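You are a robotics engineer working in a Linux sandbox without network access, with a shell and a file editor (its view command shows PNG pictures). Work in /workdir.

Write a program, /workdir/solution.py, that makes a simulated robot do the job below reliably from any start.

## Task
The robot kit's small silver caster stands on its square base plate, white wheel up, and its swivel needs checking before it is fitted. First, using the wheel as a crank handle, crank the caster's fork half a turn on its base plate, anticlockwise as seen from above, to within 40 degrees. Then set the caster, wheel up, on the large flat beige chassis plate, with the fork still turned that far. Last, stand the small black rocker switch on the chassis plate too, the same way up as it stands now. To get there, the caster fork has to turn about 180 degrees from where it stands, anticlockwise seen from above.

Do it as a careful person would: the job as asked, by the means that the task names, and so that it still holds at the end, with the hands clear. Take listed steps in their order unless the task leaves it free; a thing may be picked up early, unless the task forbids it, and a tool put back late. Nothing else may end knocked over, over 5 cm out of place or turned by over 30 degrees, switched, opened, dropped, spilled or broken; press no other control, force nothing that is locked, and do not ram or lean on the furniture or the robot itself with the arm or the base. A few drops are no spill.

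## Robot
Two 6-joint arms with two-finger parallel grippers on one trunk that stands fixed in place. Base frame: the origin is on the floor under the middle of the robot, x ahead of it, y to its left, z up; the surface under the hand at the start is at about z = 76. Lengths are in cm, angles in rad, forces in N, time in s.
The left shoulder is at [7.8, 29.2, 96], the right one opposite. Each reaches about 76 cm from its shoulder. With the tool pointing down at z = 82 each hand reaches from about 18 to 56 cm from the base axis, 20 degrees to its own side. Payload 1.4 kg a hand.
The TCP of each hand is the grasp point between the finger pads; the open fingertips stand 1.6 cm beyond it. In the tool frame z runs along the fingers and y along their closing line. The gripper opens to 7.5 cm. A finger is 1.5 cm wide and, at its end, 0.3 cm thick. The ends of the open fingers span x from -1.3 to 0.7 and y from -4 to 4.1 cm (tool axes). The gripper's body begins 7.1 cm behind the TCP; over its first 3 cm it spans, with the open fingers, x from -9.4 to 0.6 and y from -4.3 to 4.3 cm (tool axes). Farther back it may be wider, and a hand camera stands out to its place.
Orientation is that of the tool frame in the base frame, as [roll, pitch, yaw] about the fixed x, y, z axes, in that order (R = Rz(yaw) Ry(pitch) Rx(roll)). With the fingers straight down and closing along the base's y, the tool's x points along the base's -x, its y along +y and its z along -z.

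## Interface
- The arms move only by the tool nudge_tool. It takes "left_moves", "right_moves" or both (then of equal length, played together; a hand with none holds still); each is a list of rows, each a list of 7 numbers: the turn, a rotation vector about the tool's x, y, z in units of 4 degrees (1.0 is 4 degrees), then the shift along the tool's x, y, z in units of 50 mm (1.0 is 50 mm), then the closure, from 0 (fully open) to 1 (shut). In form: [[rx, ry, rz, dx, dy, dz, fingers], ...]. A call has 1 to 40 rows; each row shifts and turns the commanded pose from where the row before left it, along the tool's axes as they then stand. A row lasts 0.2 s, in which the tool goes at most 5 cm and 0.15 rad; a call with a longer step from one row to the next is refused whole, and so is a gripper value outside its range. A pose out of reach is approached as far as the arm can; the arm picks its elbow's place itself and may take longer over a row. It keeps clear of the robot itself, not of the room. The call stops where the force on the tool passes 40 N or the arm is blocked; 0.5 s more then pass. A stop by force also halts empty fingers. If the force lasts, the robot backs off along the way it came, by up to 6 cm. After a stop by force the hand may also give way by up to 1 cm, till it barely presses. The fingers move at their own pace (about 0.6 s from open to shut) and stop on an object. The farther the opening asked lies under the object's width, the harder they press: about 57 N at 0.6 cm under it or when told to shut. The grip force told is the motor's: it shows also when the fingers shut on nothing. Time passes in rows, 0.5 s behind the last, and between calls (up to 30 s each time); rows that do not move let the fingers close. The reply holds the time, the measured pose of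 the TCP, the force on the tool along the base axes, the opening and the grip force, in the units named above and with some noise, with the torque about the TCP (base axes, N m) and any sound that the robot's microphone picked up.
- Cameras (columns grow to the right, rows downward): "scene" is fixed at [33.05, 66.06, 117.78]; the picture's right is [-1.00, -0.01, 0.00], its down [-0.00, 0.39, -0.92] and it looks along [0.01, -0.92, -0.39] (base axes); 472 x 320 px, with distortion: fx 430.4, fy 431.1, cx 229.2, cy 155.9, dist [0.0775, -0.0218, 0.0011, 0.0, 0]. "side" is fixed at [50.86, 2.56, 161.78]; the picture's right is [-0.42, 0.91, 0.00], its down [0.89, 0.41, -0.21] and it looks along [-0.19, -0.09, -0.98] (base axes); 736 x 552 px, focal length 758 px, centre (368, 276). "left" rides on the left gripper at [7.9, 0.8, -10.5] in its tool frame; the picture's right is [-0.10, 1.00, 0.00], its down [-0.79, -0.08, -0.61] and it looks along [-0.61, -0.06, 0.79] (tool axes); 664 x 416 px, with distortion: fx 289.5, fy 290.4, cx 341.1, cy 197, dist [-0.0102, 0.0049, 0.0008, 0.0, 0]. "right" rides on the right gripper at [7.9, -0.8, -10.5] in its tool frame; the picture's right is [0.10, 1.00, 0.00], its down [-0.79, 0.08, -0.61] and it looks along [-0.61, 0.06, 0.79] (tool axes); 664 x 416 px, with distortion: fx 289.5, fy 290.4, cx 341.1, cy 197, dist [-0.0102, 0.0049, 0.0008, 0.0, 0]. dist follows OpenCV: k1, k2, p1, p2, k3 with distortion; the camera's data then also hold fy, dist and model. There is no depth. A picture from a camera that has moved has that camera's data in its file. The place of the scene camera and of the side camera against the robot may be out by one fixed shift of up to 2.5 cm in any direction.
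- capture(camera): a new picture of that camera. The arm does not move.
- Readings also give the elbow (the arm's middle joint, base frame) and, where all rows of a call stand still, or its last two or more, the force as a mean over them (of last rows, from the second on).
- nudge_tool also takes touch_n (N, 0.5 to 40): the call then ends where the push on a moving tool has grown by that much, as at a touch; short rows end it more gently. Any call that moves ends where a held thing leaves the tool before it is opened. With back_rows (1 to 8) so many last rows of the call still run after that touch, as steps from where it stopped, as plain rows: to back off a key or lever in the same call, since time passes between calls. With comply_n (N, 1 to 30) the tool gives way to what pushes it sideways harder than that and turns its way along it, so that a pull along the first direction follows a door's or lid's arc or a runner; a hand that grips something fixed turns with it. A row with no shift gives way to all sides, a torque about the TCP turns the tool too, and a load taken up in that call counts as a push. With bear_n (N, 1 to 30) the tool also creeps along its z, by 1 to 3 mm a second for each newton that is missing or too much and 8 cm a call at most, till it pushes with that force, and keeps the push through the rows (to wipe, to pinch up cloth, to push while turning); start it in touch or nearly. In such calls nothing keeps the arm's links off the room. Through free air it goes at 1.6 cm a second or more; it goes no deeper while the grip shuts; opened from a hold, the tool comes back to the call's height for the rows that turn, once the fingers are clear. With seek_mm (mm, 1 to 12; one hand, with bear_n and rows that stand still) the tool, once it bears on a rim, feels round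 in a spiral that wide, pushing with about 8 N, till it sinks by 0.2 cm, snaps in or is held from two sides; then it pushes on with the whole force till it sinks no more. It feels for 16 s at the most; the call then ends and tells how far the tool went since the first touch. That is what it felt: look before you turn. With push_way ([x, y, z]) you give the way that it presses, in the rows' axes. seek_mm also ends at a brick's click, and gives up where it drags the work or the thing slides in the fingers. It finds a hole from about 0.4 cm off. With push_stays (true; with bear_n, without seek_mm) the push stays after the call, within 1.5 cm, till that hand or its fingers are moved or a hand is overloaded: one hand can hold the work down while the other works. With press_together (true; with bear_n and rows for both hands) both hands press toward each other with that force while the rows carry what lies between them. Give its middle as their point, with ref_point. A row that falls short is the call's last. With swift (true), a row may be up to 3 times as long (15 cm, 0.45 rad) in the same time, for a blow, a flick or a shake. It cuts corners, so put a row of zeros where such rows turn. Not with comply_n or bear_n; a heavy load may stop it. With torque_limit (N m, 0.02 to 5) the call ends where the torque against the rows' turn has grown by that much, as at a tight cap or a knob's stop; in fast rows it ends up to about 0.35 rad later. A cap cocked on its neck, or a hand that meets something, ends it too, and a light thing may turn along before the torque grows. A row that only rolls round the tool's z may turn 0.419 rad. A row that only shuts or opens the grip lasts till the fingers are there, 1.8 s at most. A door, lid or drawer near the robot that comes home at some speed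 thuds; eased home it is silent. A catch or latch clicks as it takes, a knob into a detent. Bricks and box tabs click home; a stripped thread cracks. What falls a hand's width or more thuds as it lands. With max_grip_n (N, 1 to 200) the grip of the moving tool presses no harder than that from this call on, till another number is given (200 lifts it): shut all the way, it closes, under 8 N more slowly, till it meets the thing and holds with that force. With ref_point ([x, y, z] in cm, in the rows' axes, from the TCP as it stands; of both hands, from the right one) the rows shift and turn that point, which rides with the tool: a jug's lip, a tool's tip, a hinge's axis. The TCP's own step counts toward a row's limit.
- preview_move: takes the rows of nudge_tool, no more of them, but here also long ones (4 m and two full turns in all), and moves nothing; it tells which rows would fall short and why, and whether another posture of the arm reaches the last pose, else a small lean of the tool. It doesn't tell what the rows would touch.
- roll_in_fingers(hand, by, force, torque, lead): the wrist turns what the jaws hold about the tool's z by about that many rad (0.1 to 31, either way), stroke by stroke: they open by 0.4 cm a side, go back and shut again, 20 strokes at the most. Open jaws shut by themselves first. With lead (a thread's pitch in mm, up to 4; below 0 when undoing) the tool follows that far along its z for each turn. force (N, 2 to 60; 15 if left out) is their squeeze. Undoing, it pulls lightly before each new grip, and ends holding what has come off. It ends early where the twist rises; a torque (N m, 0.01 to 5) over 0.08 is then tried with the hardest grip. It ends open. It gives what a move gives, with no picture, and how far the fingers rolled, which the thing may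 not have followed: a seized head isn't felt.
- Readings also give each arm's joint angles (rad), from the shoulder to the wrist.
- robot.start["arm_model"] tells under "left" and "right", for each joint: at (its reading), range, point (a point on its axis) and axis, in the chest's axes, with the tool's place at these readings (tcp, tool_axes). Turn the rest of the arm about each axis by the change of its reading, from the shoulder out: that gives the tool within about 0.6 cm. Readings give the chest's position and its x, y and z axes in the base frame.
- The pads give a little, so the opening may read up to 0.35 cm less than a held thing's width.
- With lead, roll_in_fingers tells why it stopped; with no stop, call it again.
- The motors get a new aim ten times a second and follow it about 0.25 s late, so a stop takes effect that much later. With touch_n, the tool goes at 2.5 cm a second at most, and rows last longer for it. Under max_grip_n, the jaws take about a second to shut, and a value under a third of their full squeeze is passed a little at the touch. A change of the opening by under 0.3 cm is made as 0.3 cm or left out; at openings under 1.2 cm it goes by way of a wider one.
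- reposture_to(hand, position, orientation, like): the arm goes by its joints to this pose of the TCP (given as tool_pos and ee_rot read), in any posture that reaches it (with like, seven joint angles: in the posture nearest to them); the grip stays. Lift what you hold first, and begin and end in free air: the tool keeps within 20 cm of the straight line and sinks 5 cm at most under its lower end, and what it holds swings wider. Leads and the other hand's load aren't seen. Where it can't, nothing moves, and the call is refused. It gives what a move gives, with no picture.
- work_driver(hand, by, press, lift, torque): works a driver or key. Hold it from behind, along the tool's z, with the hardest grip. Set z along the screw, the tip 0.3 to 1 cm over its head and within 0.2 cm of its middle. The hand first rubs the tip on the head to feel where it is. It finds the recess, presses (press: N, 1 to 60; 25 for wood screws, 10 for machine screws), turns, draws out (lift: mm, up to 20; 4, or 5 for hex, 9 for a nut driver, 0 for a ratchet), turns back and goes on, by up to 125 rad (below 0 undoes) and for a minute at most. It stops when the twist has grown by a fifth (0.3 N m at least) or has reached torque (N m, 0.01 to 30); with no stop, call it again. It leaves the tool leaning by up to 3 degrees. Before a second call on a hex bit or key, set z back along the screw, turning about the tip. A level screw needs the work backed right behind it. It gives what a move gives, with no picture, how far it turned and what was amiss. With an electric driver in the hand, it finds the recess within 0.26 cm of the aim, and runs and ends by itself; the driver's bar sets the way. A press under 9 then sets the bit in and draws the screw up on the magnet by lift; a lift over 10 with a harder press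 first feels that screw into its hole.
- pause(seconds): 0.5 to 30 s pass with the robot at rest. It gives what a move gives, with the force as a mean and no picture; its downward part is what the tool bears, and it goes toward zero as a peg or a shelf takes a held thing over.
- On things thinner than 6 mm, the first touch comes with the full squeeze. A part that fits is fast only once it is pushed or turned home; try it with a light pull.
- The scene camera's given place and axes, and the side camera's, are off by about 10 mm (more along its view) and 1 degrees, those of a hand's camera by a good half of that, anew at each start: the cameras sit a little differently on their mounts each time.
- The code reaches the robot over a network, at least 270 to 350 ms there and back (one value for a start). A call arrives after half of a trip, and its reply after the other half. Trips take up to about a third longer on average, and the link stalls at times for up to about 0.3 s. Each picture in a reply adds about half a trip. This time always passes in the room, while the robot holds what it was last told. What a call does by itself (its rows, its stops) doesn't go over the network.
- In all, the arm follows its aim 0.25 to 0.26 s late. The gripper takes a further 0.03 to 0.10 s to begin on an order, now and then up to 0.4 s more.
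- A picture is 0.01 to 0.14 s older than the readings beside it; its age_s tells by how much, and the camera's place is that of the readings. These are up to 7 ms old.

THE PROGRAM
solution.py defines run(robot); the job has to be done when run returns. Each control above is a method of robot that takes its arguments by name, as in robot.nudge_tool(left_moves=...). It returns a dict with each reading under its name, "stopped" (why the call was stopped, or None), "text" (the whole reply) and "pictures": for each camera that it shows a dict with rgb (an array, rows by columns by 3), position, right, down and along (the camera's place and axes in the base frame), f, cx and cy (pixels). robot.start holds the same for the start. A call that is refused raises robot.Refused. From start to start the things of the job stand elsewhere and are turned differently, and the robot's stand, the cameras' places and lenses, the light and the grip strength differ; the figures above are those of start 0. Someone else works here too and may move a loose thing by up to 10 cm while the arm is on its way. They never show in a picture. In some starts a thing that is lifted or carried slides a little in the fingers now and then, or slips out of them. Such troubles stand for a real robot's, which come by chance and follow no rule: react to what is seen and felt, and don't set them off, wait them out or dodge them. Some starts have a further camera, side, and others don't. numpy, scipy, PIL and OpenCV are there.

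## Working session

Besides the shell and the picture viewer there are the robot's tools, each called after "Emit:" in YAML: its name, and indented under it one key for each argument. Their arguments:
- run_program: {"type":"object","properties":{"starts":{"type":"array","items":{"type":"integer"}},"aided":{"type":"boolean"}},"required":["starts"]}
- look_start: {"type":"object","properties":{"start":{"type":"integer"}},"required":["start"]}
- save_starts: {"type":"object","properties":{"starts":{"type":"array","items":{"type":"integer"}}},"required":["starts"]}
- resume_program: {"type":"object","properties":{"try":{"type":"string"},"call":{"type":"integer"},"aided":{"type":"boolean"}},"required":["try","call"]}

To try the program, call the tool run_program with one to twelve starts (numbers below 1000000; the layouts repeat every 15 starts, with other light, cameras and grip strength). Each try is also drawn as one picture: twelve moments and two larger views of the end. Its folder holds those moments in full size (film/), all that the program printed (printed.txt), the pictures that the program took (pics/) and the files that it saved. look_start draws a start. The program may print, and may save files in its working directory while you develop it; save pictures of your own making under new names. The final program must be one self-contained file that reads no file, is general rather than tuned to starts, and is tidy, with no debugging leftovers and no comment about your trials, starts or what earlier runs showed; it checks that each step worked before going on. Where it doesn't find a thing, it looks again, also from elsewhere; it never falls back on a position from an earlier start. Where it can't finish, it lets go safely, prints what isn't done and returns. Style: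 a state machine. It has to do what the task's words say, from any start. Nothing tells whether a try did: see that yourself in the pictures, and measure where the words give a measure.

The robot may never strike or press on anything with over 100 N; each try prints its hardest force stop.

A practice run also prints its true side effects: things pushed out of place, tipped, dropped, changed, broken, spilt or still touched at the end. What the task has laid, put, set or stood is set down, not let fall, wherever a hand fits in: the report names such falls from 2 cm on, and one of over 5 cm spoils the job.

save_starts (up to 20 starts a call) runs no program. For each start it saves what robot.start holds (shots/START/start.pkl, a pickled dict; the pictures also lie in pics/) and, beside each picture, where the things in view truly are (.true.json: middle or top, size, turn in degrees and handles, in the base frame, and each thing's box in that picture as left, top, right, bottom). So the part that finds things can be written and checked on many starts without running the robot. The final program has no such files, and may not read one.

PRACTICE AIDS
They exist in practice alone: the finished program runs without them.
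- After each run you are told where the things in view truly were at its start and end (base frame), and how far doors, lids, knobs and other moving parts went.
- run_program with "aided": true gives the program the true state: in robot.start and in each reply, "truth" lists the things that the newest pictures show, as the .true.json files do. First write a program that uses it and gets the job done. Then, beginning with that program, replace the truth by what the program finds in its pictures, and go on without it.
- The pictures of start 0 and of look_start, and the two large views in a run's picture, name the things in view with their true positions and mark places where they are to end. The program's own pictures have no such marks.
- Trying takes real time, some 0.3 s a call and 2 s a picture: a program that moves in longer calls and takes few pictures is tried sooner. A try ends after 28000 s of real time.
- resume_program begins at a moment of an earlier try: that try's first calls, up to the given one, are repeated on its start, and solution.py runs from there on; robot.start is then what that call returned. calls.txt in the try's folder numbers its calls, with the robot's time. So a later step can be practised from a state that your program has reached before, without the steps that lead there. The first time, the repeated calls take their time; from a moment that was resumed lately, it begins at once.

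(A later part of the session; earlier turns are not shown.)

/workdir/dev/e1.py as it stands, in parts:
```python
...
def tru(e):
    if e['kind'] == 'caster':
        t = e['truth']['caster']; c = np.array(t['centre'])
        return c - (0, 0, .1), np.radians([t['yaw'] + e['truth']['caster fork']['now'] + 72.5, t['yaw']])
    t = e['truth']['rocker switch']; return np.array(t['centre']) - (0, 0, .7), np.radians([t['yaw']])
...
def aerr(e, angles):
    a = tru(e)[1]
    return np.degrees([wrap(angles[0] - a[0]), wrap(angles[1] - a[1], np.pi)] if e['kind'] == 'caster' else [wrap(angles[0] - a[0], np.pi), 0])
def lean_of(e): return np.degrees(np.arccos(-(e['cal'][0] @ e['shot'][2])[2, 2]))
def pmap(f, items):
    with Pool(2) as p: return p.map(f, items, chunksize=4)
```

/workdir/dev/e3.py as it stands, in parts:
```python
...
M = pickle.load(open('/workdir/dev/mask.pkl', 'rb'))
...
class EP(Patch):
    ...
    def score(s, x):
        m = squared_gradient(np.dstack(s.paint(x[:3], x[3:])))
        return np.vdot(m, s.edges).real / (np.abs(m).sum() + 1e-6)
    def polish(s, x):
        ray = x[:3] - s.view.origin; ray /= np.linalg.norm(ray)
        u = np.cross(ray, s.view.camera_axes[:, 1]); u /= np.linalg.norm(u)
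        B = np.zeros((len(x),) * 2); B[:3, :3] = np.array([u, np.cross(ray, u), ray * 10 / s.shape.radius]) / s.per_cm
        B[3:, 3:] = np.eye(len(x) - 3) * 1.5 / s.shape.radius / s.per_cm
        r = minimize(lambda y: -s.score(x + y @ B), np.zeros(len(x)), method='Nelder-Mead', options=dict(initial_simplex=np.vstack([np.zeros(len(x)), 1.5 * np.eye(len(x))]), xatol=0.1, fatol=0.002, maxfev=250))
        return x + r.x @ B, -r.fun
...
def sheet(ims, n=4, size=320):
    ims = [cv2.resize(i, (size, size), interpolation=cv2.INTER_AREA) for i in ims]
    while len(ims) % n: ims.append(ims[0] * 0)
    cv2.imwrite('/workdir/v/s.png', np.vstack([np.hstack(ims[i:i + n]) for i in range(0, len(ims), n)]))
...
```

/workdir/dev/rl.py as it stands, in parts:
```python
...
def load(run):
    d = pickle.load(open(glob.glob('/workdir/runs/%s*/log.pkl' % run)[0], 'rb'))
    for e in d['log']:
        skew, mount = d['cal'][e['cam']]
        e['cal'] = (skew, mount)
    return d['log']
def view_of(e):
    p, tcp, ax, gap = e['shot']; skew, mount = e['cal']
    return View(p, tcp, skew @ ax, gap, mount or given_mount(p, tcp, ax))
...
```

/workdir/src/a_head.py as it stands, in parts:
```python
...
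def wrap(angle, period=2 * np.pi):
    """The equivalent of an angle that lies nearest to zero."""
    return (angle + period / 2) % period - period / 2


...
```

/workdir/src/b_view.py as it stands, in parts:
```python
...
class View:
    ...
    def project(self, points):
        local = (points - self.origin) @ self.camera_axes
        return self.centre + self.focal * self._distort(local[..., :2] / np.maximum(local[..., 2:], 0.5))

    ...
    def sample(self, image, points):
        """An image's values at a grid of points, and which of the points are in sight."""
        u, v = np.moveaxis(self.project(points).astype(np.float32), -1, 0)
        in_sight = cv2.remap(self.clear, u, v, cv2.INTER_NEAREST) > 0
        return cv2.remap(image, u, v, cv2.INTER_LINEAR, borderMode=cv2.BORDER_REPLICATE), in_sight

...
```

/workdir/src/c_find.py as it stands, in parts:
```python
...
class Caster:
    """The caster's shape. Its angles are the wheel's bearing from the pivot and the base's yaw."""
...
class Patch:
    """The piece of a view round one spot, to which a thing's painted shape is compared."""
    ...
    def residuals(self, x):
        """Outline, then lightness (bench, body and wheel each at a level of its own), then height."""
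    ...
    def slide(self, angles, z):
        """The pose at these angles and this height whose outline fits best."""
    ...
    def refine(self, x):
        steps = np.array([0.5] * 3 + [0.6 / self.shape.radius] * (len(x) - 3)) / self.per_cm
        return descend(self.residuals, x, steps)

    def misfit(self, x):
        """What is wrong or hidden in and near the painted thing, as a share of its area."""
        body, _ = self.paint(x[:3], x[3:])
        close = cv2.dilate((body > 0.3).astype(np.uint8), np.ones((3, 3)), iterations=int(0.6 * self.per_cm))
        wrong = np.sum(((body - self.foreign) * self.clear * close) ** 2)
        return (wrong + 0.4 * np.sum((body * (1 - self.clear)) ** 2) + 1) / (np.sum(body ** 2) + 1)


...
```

```bash
cd /workdir; cat dev/e3.py; echo ------; cat dev/e1.py; echo ------; cat dev/e2.py; echo -----; cat dev/e4.py; echo ----; cat dev/e5.py; echo ----; cat dev/e6.py; echo ---; cat dev/mk.py dev/rl.py dev/wrap.py dev/show2.py
```

```text
exec(open('/workdir/dev/e1.py').read())
M = pickle.load(open('/workdir/dev/mask.pkl', 'rb'))
def squared_gradient(image):
    g = cv2.Sobel(image, cv2.CV_32F, 1, 0) + 1j * cv2.Sobel(image, cv2.CV_32F, 0, 1)
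    return (g * g).sum(-1)
class EP(Patch):
    EPS = 0.25; SIG = 2.0; W = 1.5
    def __init__(s, view, shape, pos, level, slack):
        super().__init__(view, shape, pos, level, slack)
        r, g, b = np.moveaxis(np.log(view.rgb.astype(np.float32) + 20), -1, 0)
        im = np.dstack([g, s.W * (r - b)]); im = cv2.GaussianBlur(im, (0, 0), 0.6 / min(s.zoom, 1))
        warp = np.column_stack([np.eye(2) / s.zoom, s.corner])
        s.im = cv2.warpAffine(im, warp, (s.size,) * 2, flags=cv2.INTER_LINEAR | cv2.WARP_INVERSE_MAP, borderMode=cv2.BORDER_REPLICATE)
        s.rgb = cv2.warpAffine(view.rgb, warp, (s.size,) * 2, flags=cv2.INTER_LINEAR | cv2.WARP_INVERSE_MAP, borderMode=cv2.BORDER_REPLICATE)
        e = squared_gradient(s.im)
        s.edges = e / (cv2.GaussianBlur(np.abs(e), (0, 0), s.SIG * max(s.zoom, 1)) + (s.EPS / max(s.zoom, 1)) ** 2) * s.clear
    def score(s, x):
        m = squared_gradient(np.dstack(s.paint(x[:3], x[3:])))
        return np.vdot(m, s.edges).real / (np.abs(m).sum() + 1e-6)
    def polish(s, x):
        ray = x[:3] - s.view.origin; ray /= np.linalg.norm(ray)
        u = np.cross(ray, s.view.camera_axes[:, 1]); u /= np.linalg.norm(u)
        B = np.zeros((len(x),) * 2); B[:3, :3] = np.array([u, np.cross(ray, u), ray * 10 / s.shape.radius]) / s.per_cm
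        B[3:, 3:] = np.eye(len(x) - 3) * 1.5 / s.shape.radius / s.per_cm
        r = minimize(lambda y: -s.score(x + y @ B), np.zeros(len(x)), method='Nelder-Mead', options=dict(initial_simplex=np.vstack([np.zeros(len(x)), 1.5 * np.eye(len(x))]), xatol=0.1, fatol=0.002, maxfev=250))
        return x + r.x @ B, -r.fun
def overlay(p, x, z=3):
    im = cv2.resize(p.rgb[..., ::-1], None, fx=z, fy=z, interpolation=cv2.INTER_CUBIC).copy()
    for pts, convex, sh in p.shape.parts(x[3:], p.view.origin - x[:3]):
        q = (((p.view.project(x[:3] + pts) - p.corner) * p.zoom + .5) * z - .5)
        q = (q * 16).round().astype(np.int32)
        cv2.polylines(im, [cv2.convexHull(q) if convex else q], True, (0, 255, 0), 1, cv2.LINE_AA, 4)
    return im
def sheet(ims, n=4, size=320):
    ims = [cv2.resize(i, (size, size), interpolation=cv2.INTER_AREA) for i in ims]
    while len(ims) % n: ims.append(ims[0] * 0)
    cv2.imwrite('/workdir/v/s.png', np.vstack([np.hstack(ims[i:i + n]) for i in range(0, len(ims), n)]))
Caster.detail = 16
if __name__ == '__main__':
    ims = []
    for i in sys.argv[1:]:
        e = BY[i]; v = view_of(e); pos, ang = tru(e); x0 = M[i][0].copy()
        if np.abs(aerr(e, x0[3:])).max() > 25 or abs(x0[2] - pos[2]) > 1.5:
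            p = Patch(v, shape_of(e), pos, pos[2], 1.6); x0 = min((p.refine(p.slide(ang, pos[2] + d)) for d in (0, .9)), key=lambda f: f[1] @ f[1])[0]
        p = EP(v, shape_of(e), x0[:3], pos[2], 0.0); t = time.time(); x, sc = p.polish(x0); x, sc = p.polish(x)
        print(i, 'mask', x0[:3] - pos, aerr(e, x0[3:]).round(0), '%.2f' % p.score(x0), '-> edge', x[:3] - pos, aerr(e, x[3:]).round(0), '%.2f  %.1fs' % (sc, time.time() - t))
        im = overlay(p, x); cv2.putText(im, i, (4, 18), 0, .6, (0, 255, 255), 1); ims.append(im)
    sheet(ims)
------
import os; os.environ['OMP_NUM_THREADS']='1'; os.environ['OPENBLAS_NUM_THREADS']='1'
exec(open('/workdir/dev/rl.py').read())
from scipy.optimize import minimize
import time
from multiprocessing import Pool
cv2.setNumThreads(1)
D = pickle.load(open('/workdir/dev/looks.pkl', 'rb')); BY = {e['id']: e for e in D}
def tru(e):
    if e['kind'] == 'caster':
        t = e['truth']['caster']; c = np.array(t['centre'])
        return c - (0, 0, .1), np.radians([t['yaw'] + e['truth']['caster fork']['now'] + 72.5, t['yaw']])
    t = e['truth']['rocker switch']; return np.array(t['centre']) - (0, 0, .7), np.radians([t['yaw']])
def shape_of(e): return Caster if e['kind'] == 'caster' else Switch
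def aerr(e, angles):
    a = tru(e)[1]
    return np.degrees([wrap(angles[0] - a[0]), wrap(angles[1] - a[1], np.pi)] if e['kind'] == 'caster' else [wrap(angles[0] - a[0], np.pi), 0])
def lean_of(e): return np.degrees(np.arccos(-(e['cal'][0] @ e['shot'][2])[2, 2]))
def pmap(f, items):
    with Pool(2) as p: return p.map(f, items, chunksize=4)
------
exec(open('/workdir/dev/e1.py').read())
def one(e): 
    s = fit_shape(view_of(e), shape_of(e), tru(e)[0]); return e['id'], np.r_[s.pos, s.angles], s.misfit
R = pmap(one, D); pickle.dump({r[0]: r[1:] for r in R}, open('/workdir/dev/mask.pkl', 'wb'))
for i, x, m in R:
    e = BY[i]
    if m > 0.09 or np.abs(aerr(e, x[3:])).max() > 9: print(i, e['kind'][0], 'lean %.0f mis %.2f' % (lean_of(e), m), x[:3] - tru(e)[0], aerr(e, x[3:]).round(0))
-----
def run(robot):
    truth(robot.start); out=open('out.txt','w')
    rng=np.random.default_rng(int(abs(robot.start['left_tool_pos'][0])*1000))
    A={s:Arm(robot,s) for s in('left','right')}
    sg={'left':1,'right':-1}
    for s,a in A.items(): a.move([32,sg[s]*40,96],0,0)
    for s,a in A.items():
        a.move([36,sg[s]*12,94],0,0); cap(a,'survey open')
        a.fingers(0.3); a.move([36,-sg[s]*3,94]); cap(a,'survey shut')
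        a.fingers(4.5)
        for name,z in(('caster wheel',82.7),('rocker switch',81.),('chassis plate',82.)):
            t=TR[name]; p=np.array([*t['centre'][:2],z])
            y0=np.arctan2(t['axis'][0],-t['axis'][1]) if name=='caster wheel' else np.radians(t['yaw'])
            opts=[(wrap(y0+k*np.pi/2+rng.normal()*.15),k) for k in range(4)]
            opts=[(y,best_lean(s,p,y,40)) for y,k in opts]; opts=[o for o in opts if o[1] is not None]
            for y,l in opts[:2 if name!='chassis plate' else 1]:
                a.move([*a.aim_pos[:2],max(86,a.aim_pos[2])]); a.move(p+[0,0,86-z],y,l); a.move(p)
                errs=a.settle(p)
                print(name,s,'lean',np.degrees(l),'post',np.round(posture(s,p,y,l),2),'q',a.read[s+'_joint angles'],'errs',*errs,file=out)
                cap(a,name)
                if name=='chassis plate':
                    a.fingers(.3)
                    for i in range(16):
                        a.move(a.aim_pos-[0,0,.8],step=.4,rest=3)
                        if a.fz>5 and a.pos[2]<79: break
                    print('  touch plate',s,'lean',np.degrees(l),a.pos,a.aim_pos,a.fz,file=out); cap(a,'touch')
        a.move([*a.aim_pos[:2],87]); a.move([32,sg[s]*40,96],0,0)
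    pickle.dump(LOG,open('log.pkl','wb')); out.close()
----
def run(robot):
    truth(robot.start)
    a=Arm(robot,'left'); b=Arm(robot,'right'); b.move([32,-40,96],0,0)
    def st(tag):
        r=robot.capture(camera='left'); truth(r)
        LOG.append(dict(tag=tag,cam='left',pic=r['pictures']['left'],read={k:v for k,v in a.read.items() if k not in('pictures','truth','text')},truth=dict(TR)))
        c=TR['caster']; print(tag,'z %.2f gap %.2f fz %.1f'%(a.pos[2],a.gap,a.fz),'base',c['centre'][:2],c['yaw'],c['tilt'],'fork',TR['caster fork']['now'],'wheel',TR['caster wheel']['now'])
    def wheel():
        w=np.array(TR['caster wheel']['centre'][:2]); c=np.array(TR['caster']['centre'][:2]); ax=TR['caster wheel']['axis']
        return w,c,np.arctan2(ax[0],-ax[1])
    def crank(ang):
        w,c,_=wheel(); z=a.pos[2]; a.move(a.aim_pos-[0,0,1.8],step=.5,rest=3); print('  pressed',a.pos[2],a.fz)
        p0=a.aim_pos.copy(); m0=a.pos.copy(); path=[]
        for t in np.linspace(0,1,13)[1:]:
            R=Rotation.from_euler('z',ang*t).as_matrix(); d=np.append(m0[:2]-c,0)
            path.append((p0+R@d-d,tool_axes(a.yaw+ang*t,0)))
        a.yaw+=ang; a.follow(path,3); st('cranked')
        a.move(a.pos); a.fingers(4.5); a.move([*a.aim_pos[:2],84]); st('up')
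    for mode in('side','tread'):
        w,c,y=wheel(); y=y+(np.pi/2 if mode=='tread' else 0); y=wrap(y+1.0,np.pi)-1.0
        a.fingers(4.5); a.move([*w,86],y,0); a.move([*w,83]); a.settle([*w,83])
        for z in((80.7,80.4,80.1,79.8,79.5,80.25) if mode=='side' else (80.3,80,79.7,79.4,79.1,78.8,79.4)):
            a.fingers(3.6); a.move([*a.aim_pos[:2],a.aim_pos[2]+z-a.pos[2]],step=1); a.settle([*w,z],tol=.1); a.fingers(0,max_grip_n=20); a.follow([],3); st(mode)
        crank(np.radians(60))
    pickle.dump(LOG,open('log.pkl','wb'))
----
def run(robot):
    truth(robot.start)
    A={s:Arm(robot,s) for s in('left','right')}
    sg={'left':1,'right':-1}
    for s,a in A.items(): a.move([32,sg[s]*40,96],0,0)
    for s,a in A.items():
        a.fingers(4.5)
        for x,y in((33,20),(44,16),(43,2),(33,0)):
            a.move([x,sg[s]*y,93],0,.2,rest=2); cap(a,'survey')
        a.move([32,sg[s]*40,96],0,0)
    pickle.dump(LOG,open('log.pkl','wb'))
---
# cache of all near looks
exec(open('/workdir/dev/rl.py').read())
import re
out = []
for run in sorted(sum((glob.glob('/workdir/runs/%s*/log.pkl' % a) for a in sys.argv[1:]), [])):
    name = run.split('/')[-2]; L = load(name); seen = 0
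    for line in open(run.replace('log.pkl', 'log.txt')):
        m = re.search(r'look (\d+) (.) z(\S+) (caster|switch)', line)
        if not m: continue
        seen += 1
        if name == '013_start59' and 6 < seen < 70: continue
        i = int(m[1]); e = L[i]
        out.append(dict(id='%s/%s:%d' % (name[:3], name[9:], i), kind=m[4], shot=e['shot'], cal=e['cal'], cam=e['cam'], truth=e['truth'], who=e['who']))
pickle.dump(out, open('/workdir/dev/looks.pkl', 'wb')); print(len(out))
# load new-format run logs
import pickle, sys, glob, numpy as np, cv2
exec(''.join(open(f).read() for f in sorted(glob.glob('/workdir/src/[a-e]_*.py'))))
np.set_printoptions(precision=2, suppress=True, linewidth=200)
def load(run):
    d = pickle.load(open(glob.glob('/workdir/runs/%s*/log.pkl' % run)[0], 'rb'))
    for e in d['log']:
        skew, mount = d['cal'][e['cam']]
        e['cal'] = (skew, mount)
    return d['log']
def view_of(e):
    p, tcp, ax, gap = e['shot']; skew, mount = e['cal']
    return View(p, tcp, skew @ ax, gap, mount or given_mount(p, tcp, ax))
def panel(v, pos, half=70, zoom=3):
    c = v.project(np.array(pos, float)).round().astype(int)
    def crop(im):
        im = cv2.copyMakeBorder(im, half*3, half*3, half*3, half*3, cv2.BORDER_CONSTANT)
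        cc = np.clip(c, -half*2, [v.width+half*2, v.height+half*2])
        return cv2.resize(im[cc[1]+half*2:cc[1]+half*4, cc[0]+half*2:cc[0]+half*4], None, fx=zoom, fy=zoom, interpolation=cv2.INTER_CUBIC)
    a = crop(v.rgb[..., ::-1].copy())
    f = crop(np.dstack([v.colours[..., FOREIGN]*255*(0.4+0.6*v.clear)]*3).astype(np.uint8))
    return np.hstack([a, f])


# ---- dev wrapper
import pickle, sys, time, builtins, traceback
np.set_printoptions(precision=2, suppress=True, linewidth=200)
_real_run = run
class _Proxy:
    def __init__(s, robot): s.r = robot; s.start = robot.start; s.Refused = robot.Refused; s.T = {}; s.n = 0; s.note(robot.start); s.calls = open('moves.txt', 'w')
    def note(s, r):
        for t in r.get('truth', []): s.T[t['name']] = t
    def capture(s, camera):
        r = s.r.capture(camera=camera); s.note(r); s.n += 1; return r
    def reposture_to(s, **k):
        r = s.r.reposture_to(**k); s.n += 1; print(s.n, 'reposture', k, file=s.calls); return r
    def nudge_tool(s, **k):
        r = s.r.nudge_tool(**k); s.note(r); s.n += 1; side = 'left' if 'left_moves' in k else 'right'; a = [a for a in _JOB[0].arms if a.side == side][0]
        f = sys._getframe(3); who = f.f_code.co_name + '<' + f.f_back.f_code.co_name
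        e = np.degrees(Rotation.from_matrix(Rotation.from_euler('xyz', r[side + '_ee_rot']).as_matrix() @ a.aim_axes.T).as_rotvec())
        print(s.n, '%.0f' % r['time'], side[0], who, 'pos', np.array(r[side + '_tool_pos']), 'err', np.array(r[side + '_tool_pos']) - a.pose.pos, 'lead', a.lead, 'rot', e.round(1), 'F', np.array(r.get(side + '_mean force', r[side + '_wrist_force'])), 'gap', r[side + '_finger_gap'], s.brief(), r['stopped'] or '', r.get('sound', '') or '', file=s.calls, flush=True)
        return r
    def brief(s):
        o = ''
        for n in ('caster', 'rocker switch'):
            if n in s.T: t = s.T[n]; o += ' %s%s y%.0f t%.0f' % (n[0], t['centre'], t['yaw'], t.get('tilt', 0))
        if 'caster fork' in s.T: o += ' f%.0f' % s.T['caster fork']['now']
        return o
_JOB = []; _LOG = []
def run(robot):
    px = _Proxy(robot); out = open('log.txt', 'w'); real_print = builtins.print; shown = []
    def log(*a): real_print('[%d]' % px.n, *a, file=out, flush=True)
    def pr(*a, **k):
        if 'file' in k: return real_print(*a, **k)
        log(*a); t = ' '.join(map(str, a)).strip(); shown.append(t[:75] + ';' if 'setback' in t or 'while' in t else t if 'one:' in t else t.replace('the fork has turned ', '').replace(' degrees', ''))
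    globals()['print'] = pr
    view0, look0, grasp0, survey0, fp0 = Arm.view, Job.look, Job.grasp, Job.survey, find_plate
    cap0 = Arm.capture
    def cap(self):
        s = cap0(self); _LOG.append(dict(n=px.n, cam=self.side, shot=s, who=sys._getframe(2).f_code.co_name, truth={k: px.T[k] for k in ('caster', 'caster fork', 'caster wheel', 'chassis plate', 'rocker switch', 'rocker') if k in px.T})); return s
    def show(j, shape):
        t = j.things.get(shape)
        return '' if t is None else '%s %s %s mis %.2f' % (shape.name, t.pos, np.degrees(t.angles).round(0), t.misfit)
    def look(self, arm, shape):
        try: return look0(self, arm, shape)
        finally: log('   look', len(_LOG) - 1, arm.side[0], 'z%.1f' % arm.pos[2], show(self, shape), 'swivel %.0f' % np.degrees(self.swivel.turned) if shape is Caster else '', '| true', px.brief())
    def grasp(self, arm, shape, grip, lean):
        log('   grasp', arm.side, shape.name, 'turn %.0f lean %.0f width' % (np.degrees(grip.turn), np.degrees(lean)), grip.width); shown.append('(%s%.0f)' % (arm.side[0], np.degrees(lean)))
        grasp0(self, arm, shape, grip, lean); log('   gripped', arm.pos, arm.gap, '| true', px.brief())
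    def survey(self):
        try: survey0(self)
        finally: log('   survey', show(self, Caster), show(self, Switch), self.plate and (self.plate.xy, round(np.degrees(self.plate.yaw))), [np.round(x, 2).tolist() for x in FIND_LOG[-2:]], 'skew', *[np.degrees(Rotation.from_matrix(a.skew).as_rotvec()).round(1) for a in self.arms])
    def fp(views, expected=None):
        p = fp0(views, expected); t = px.T.get('chassis plate'); log('   plate', len(_LOG) - 1, p and (p.xy, round(np.degrees(p.yaw))), np.array(PLATE_LOG[-1]), '| true', t and (t['centre'][:2], t['yaw'])); return p
    Arm.capture, Job.look, Job.grasp, Job.survey = cap, look, grasp, survey; globals()['find_plate'] = fp
    t0 = time.process_time()
    try:
        job = Job(px); _JOB.append(job); job.run()
    finally:
        real_print(' '.join(shown).replace('CARRY_', '').replace('setback', 'SB')[:900], 'cpu %.0f' % (time.process_time() - t0))
        pickle.dump(dict(log=_LOG, cal={a.side: (a.skew, a.mount) for a in _JOB[0].arms}), open('log.pkl', 'wb'))
# show2.py c|s run:id ...
exec(open('/workdir/dev/rl.py').read())
name = {'c': 'caster', 's': 'rocker switch'}.get(sys.argv[1]); ims = []; C = {}
for a in sys.argv[2:]:
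    r, i = a.split(':'); r = r.replace('/', '_start'); i = int(i)
    L = C[r] = C.get(r) or load(r); v = view_of(L[i])
    im = panel(v, L[i]['truth'][name]['centre'], 50, 2) if name else cv2.resize(v.rgb[..., ::-1], None, fx=0.6, fy=0.6)
    im = im.copy(); cv2.putText(im, a, (4, 14), 0, 0.45, (0, 255, 0), 1); ims.append(im)
while len(ims) % 3: ims.append(ims[0] * 0)
cv2.imwrite('/workdir/v/s.png', np.vstack([np.hstack(ims[i:i + 3]) for i in range(0, len(ims), 3)]))
```

View /workdir/start0/pics/000_side.png

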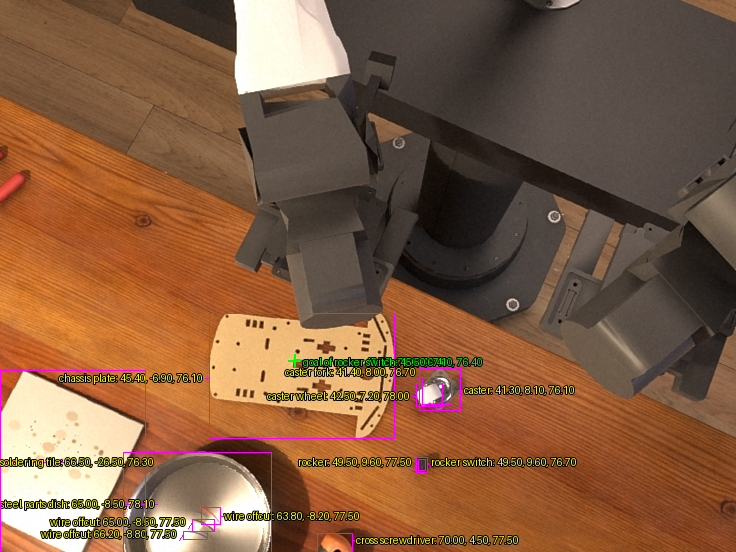

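```bash
cd /workdir; cat > dev/e7.py <<'EOF'
exec(open('/workdir/dev/e3.py').read().split("if __name__")[0])
ims=[]
S=[e for e in D if e['kind']=='switch']; print(len(S))
import random; random.seed(int(sys.argv[1]))
sel=[BY[i] for i in sys.argv[2:]]+random.sample(S,20-len(sys.argv[2:]))
for e in sel:
    v=view_of(e); pos,ang=tru(e); c=v.project(np.array(e['truth']['rocker switch']['centre'])).round().astype(int)
    x0=M[e['id']][0]; c=v.project(x0[:3]+(0,0,.9)).round().astype(int)
    im=cv2.copyMakeBorder(v.rgb[...,::-1].copy(),60,60,60,60,cv2.BORDER_REPLICATE)[c[1]+60-30:c[1]+60+30,c[0]+60-30:c[0]+60+30]
    im=(255*(im/255.)**0.6).astype(np.uint8)
    im=cv2.resize(im,(260,260),interpolation=cv2.INTER_CUBIC); cv2.putText(im,e['id']+' l%.0f t%.0f'%(lean_of(e),e['truth']['rocker switch'].get('tilt',0)),(4,18),0,.5,(0,255,255),1); ims.append(im)
sheet(ims,5,260)
EOF
python3 dev/e7.py 1 013/58:28 013/58:29 013/58:30 013/58:33; python3 - <<'EOF'
import pickle
D=pickle.load(open('/workdir/dev/looks.pkl','rb'))
for e in D:
    if e['id'] in('013/58:28','013/58:30'): print(e['truth']['rocker switch'], e['truth']['rocker'])
EOF
```

```text
73
{'name': 'rocker switch', 'centre': [41.4, 2.5, 76.7], 'size': [1.6, 1.1, 1.4], 'yaw': 5.0, 'tilt': 81, 'foot_top_z': [75.8, 77.6]} {'name': 'rocker', 'centre': [42.1, 2.5, 76.8], 'moves': 'turns', 'axis': [-0.08, 1.0, 0.0], 'pivot': [42.1, 2.5, 76.8], 'now': 11.0, 'shut_open': [11.0, -11.0]}
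{'name': 'rocker switch', 'centre': [41.4, 2.5, 76.7], 'size': [1.6, 1.1, 1.4], 'yaw': 5.0, 'tilt': 81, 'foot_top_z': [75.8, 77.6]} {'name': 'rocker', 'centre': [42.1, 2.5, 76.8], 'moves': 'turns', 'axis': [-0.08, 1.0, 0.0], 'pivot': [42.1, 2.5, 76.8], 'now': 11.0, 'shut_open': [11.0, -11.0]}
```

View /workdir/v/s.png

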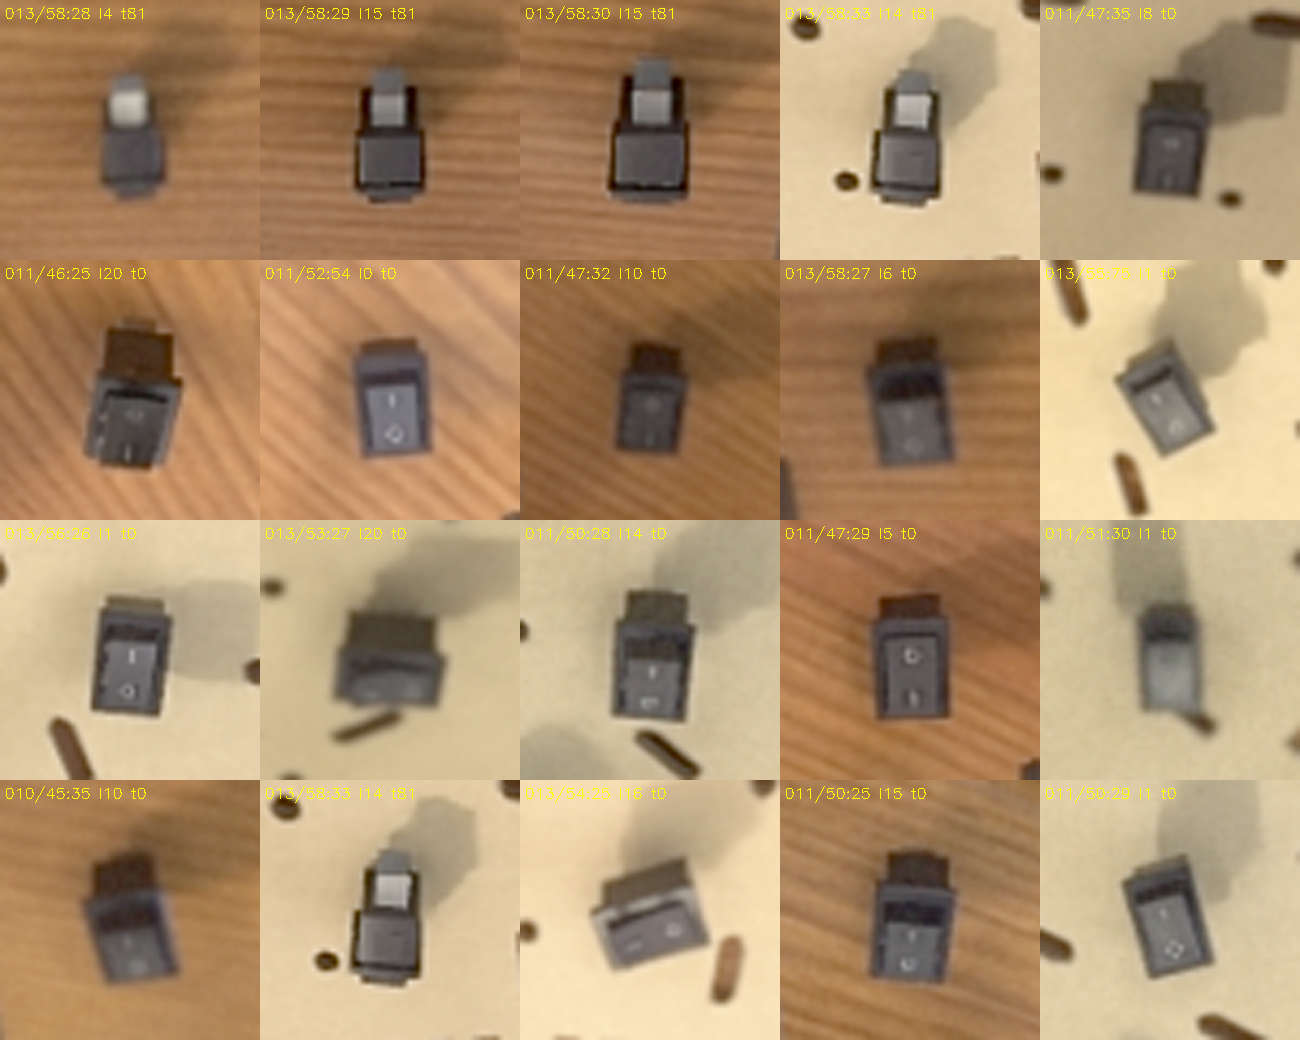

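```bash
cd /workdir; cat > dev/e8.py <<'EOF'
exec(open('/workdir/dev/e3.py').read().split("if __name__")[0])
def one(e):
    v=view_of(e); pos,ang=tru(e); rng=np.random.default_rng(len(e['id'])+int(e['id'].split(':')[1]))
    spot=pos+np.r_[rng.normal(size=2)*.4,0]
    Caster.detail=10
    patch=Patch(v,Caster,spot,spot[2],slack=1.6)
    starts=[patch.slide(a,spot[2]+s) for s in(0,.9) for a in Caster.trial_angles]
    starts.sort(key=lambda x:np.sum(patch.residuals(x)**2))
    ch=[]
    for k,x in enumerate(starts):
        if all(abs(wrap(x[3]-y[3]))>.6 or abs(wrap(x[4]-y[4],np.pi))>.6 for _,y in ch): ch.append((k,x))
        if len(ch)==6: break
    ch.append((-1,patch.slide(ang+rng.normal(size=2)*.15,spot[2]+.5)))
    out=[]
    for k,x in ch:
        x1,r=patch.refine(x); Caster.detail=16
        if np.linalg.norm(x1[:3]-spot)>4: x1=x
        p=EP(v,Caster,x1[:3],spot[2],0.3); x2,sc=p.polish(x1); x3,sc3=p.polish(x2); Caster.detail=10
        out.append(dict(k=k,x0=x,x1=x1,r1=r@r,x2=x2,sc2=sc,x3=x3,sc3=sc3,mis=p.misfit(x3),mis1=p.misfit(x1),sc1=p.score(x1)))
    return e['id'],out
R=dict(pmap(one,[e for e in D if e['kind']=='caster'])); pickle.dump(R,open('/workdir/dev/cand.pkl','wb'))
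EOF
time timeout 570 python3 dev/e8.py
```

```text
real	5m21.727s
user	10m34.552s
sys	0m2.119s
```

```bash
cd /workdir; cat > dev/e9.py <<'EOF'
exec(open('/workdir/dev/e1.py').read())
R=pickle.load(open('/workdir/dev/cand.pkl','rb'))
def ev(name,key,hint,xk='x3',show=False):
    bad=[];errs=[]
    for i,o in R.items():
        e=BY[i]; c=min([c for c in o if hint or c['k']>=0],key=key); a=aerr(e,c[xk][3:]); errs.append(np.r_[c[xk][:3]-tru(e)[0],a])
        if np.abs(a).max()>12: bad.append((i,round(lean_of(e)),a.round(0),round(c['sc3'],2),round(c['mis'],2),(c[xk][:3]-tru(e)[0]).round(1)))
    errs=np.array(errs); print(name,'hint',hint,len(bad),'med abs ang',np.median(np.abs(errs[:,3:]),0),'p95',np.percentile(np.abs(errs[:,3:]),95,axis=0))
    if show:
        for b in bad: print('   ',*b)
for h in(0,1):
    ev('resid',lambda c:c['r1'],h,'x1'); ev('edge2',lambda c:-c['sc2'],h,'x2'); ev('edge',lambda c:-c['sc3'],h,show=True); ev('edge-mis',lambda c:-c['sc3']+c['mis'],h); ev('edge-2mis',lambda c:-c['sc3']+2*c['mis'],h)
good=[];wrong=[]
for i,o in R.items():
    e=BY[i]
    g=[c for c in o if np.abs(aerr(e,c['x3'][3:])).max()<10]; w=[c['sc3'] for c in o if np.abs(aerr(e,c['x3'][3:])).max()>25]
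    if g: c=max(g,key=lambda c:c['sc3']); good.append((c['sc3'],c['mis'],max(w,default=0),lean_of(e)))
good=np.array(good); print(len(good),len(R)); print(np.percentile(good,[0,1,5,50,95,99,100],axis=0)); print(np.percentile(good[:,0]-good[:,2],[0,1,5,50]))
# rank of the first distinct start which ends right
import collections
print(collections.Counter(next((n for n,c in enumerate(o[:-1]) if np.abs(aerr(BY[i],c['x3'][3:])).max()<10),None) for i,o in R.items()))
print(collections.Counter(next((n for n,c in enumerate(sorted(o[:-1],key=lambda c:c['r1'])) if np.abs(aerr(BY[i],c['x3'][3:])).max()<10),None) for i,o in R.items()))
EOF
python3 dev/e9.py
```

```text
resid hint 0 35 med abs ang [2.64 1.06] p95 [16.18 58.02]
edge2 hint 0 12 med abs ang [1.8 0.9] p95 [6.42 4.41]
edge hint 0 11 med abs ang [1.73 0.88] p95 [5.97 3.82]
    010/45:9 0 [  4. -60.] 0.46 0.35 [-0.4  0.5 -0.8]
    013/55:47 25 [-40. -33.] 0.17 1.43 [-9.4 -1.4  1.1]
    013/57:9 40 [-56. -78.] 0.37 1.57 [ 34.9 -14.7   0.6]
    013/57:31 46 [175.  -8.] 0.74 0.48 [-1.1  2.2 -0.8]
    013/57:41 44 [  8. -86.] 1.08 0.26 [-0.9 -0.9  0.5]
    013/57:50 45 [  7. -88.] 1.0 0.29 [-0.7 -0.6  0.5]
    013/57:60 45 [  9. -81.] 0.98 0.21 [-1.  -1.2  0.7]
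    013/57:70 45 [18.  5.] 0.77 0.22 [-1.2 -1.6  0.8]
    013/57:129 45 [  7. -88.] 1.09 0.26 [-0.8 -0.7  0.5]
    013/57:148 45 [  7. -87.] 1.1 0.26 [-0.7 -0.7  0.5]
    013/59:11 1 [67. -9.] 0.44 0.69 [-5.3  0.3  0.2]
edge-mis hint 0 11 med abs ang [1.73 0.89] p95 [6.08 3.82]
edge-2mis hint 0 10 med abs ang [1.71 0.88] p95 [6.08 3.82]
resid hint 1 27 med abs ang [2.65 0.99] p95 [13.76  8.88]
edge2 hint 1 7 med abs ang [1.73 0.92] p95 [5.52 3.43]
edge hint 1 7 med abs ang [1.71 0.9 ] p95 [5.52 3.29]
    013/55:47 25 [ 6. 16.] 0.28 1.38 [-12.4  -4.3   0.4]
    013/57:9 40 [-56. -78.] 0.37 1.57 [ 34.9 -14.7   0.6]
    013/57:41 44 [  8. -86.] 1.08 0.26 [-0.9 -0.9  0.5]
    013/57:50 45 [  7. -88.] 1.0 0.29 [-0.7 -0.6  0.5]
    013/57:129 45 [  7. -88.] 1.09 0.26 [-0.8 -0.7  0.5]
    013/57:148 45 [  7. -87.] 1.1 0.26 [-0.7 -0.7  0.5]
    013/59:11 1 [67. -9.] 0.44 0.69 [-5.3  0.3  0.2]
edge-mis hint 1 4 med abs ang [1.71 0.91] p95 [5.56 2.79]
edge-2mis hint 1 4 med abs ang [1.69 0.91] p95 [5.56 2.79]
327 330
[[ 0.47  0.02  0.46  0.04]
 [ 0.94  0.03  0.74  0.16]
 [ 1.05  0.03  0.84  0.31]
 [ 1.32  0.04  1.09  4.77]
 [ 1.46  0.24  1.26 44.69]
 [ 1.49  0.33  1.31 45.07]
 [ 1.5   0.38  1.34 49.92]]
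[-0.02  0.    0.12  0.21]
Counter({0: 214, 1: 95, None: 10, 2: 6, 3: 3, 5: 1, 4: 1})
Counter({0: 304, None: 10, 1: 9, 3: 3, 4: 2, 2: 2})
```

```bash
cd /workdir; python3 dev/show2.py - 010/45:9 013/55:47 013/57:9 013/59:11 013/57:41 013/57:70; python3 - <<'EOF'
import json,glob
for s in range(15):
    T={}
    for f in glob.glob('/workdir/shots/%d/pics/*.true.json'%s):
        d=json.load(open(f)); d=d if isinstance(d,list) else d.get('things',d)
        for t in d: T[t['name']]=t
    print(s,*[(n[:6],T[n]['centre'][:2],T[n].get('yaw')) if n in T else None for n in('caster','rocker switch','chassis plate')])
EOF
```

```text
0 ('caster', [41.3, 8.1], -110.0) ('rocker', [49.5, 9.6], 26.0) ('chassi', [45.4, -6.9], -71.0)
1 ('caster', [50.6, 21.1], -104.0) ('rocker', [46.8, 2.8], -122.0) ('chassi', [56.5, -19.6], -78.0)
2 ('caster', [59.0, 14.1], 70.0) ('rocker', [49.3, 12.2], -148.0) ('chassi', [46.2, -17.8], 27.0)
3 ('caster', [50.4, -8.9], -125.0) ('rocker', [52.6, -3.2], 15.0) ('chassi', [47.0, -19.6], -1.0)
4 ('caster', [42.3, 6.0], 171.0) ('rocker', [48.1, 0.5], 136.0) ('chassi', [44.6, -20.4], 105.0)
5 ('caster', [54.8, -0.8], -75.0) ('rocker', [38.8, 10.4], 19.0) ('chassi', [46.2, -18.7], 157.0)
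6 ('caster', [46.6, 11.1], 35.0) ('rocker', [47.1, 5.7], -70.0) ('chassi', [47.3, -11.9], 83.0)
7 ('caster', [60.5, 20.8], 44.0) ('rocker', [41.9, 12.7], 49.0) ('chassi', [48.8, -21.4], -122.0)
8 ('caster', [38.2, 10.2], 39.0) ('rocker', [51.6, 1.2], 110.0) ('chassi', [41.9, -13.6], -120.0)
9 ('caster', [50.1, 7.3], -96.0) ('rocker', [43.8, -4.9], 144.0) ('chassi', [53.0, -12.7], -90.0)
10 ('caster', [45.8, 21.8], -121.0) ('rocker', [40.0, 6.9], 32.0) ('chassi', [42.1, -14.6], 108.0)
11 ('caster', [37.1, 11.9], 168.0) ('rocker', [35.9, -5.2], 65.0) ('chassi', [45.4, -20.3], 178.0)
12 ('caster', [66.0, 5.7], 88.0) ('rocker', [44.0, -3.2], -89.0) ('chassi', [57.4, -8.5], -86.0)
13 ('caster', [53.0, 16.8], -120.0) ('rocker', [42.0, 9.4], 7.0) ('chassi', [50.4, -11.3], -72.0)
14 ('caster', [50.5, 17.9], -171.0) ('rocker', [51.4, 4.3], -173.0) ('chassi', [53.7, -14.2], -24.0)
```

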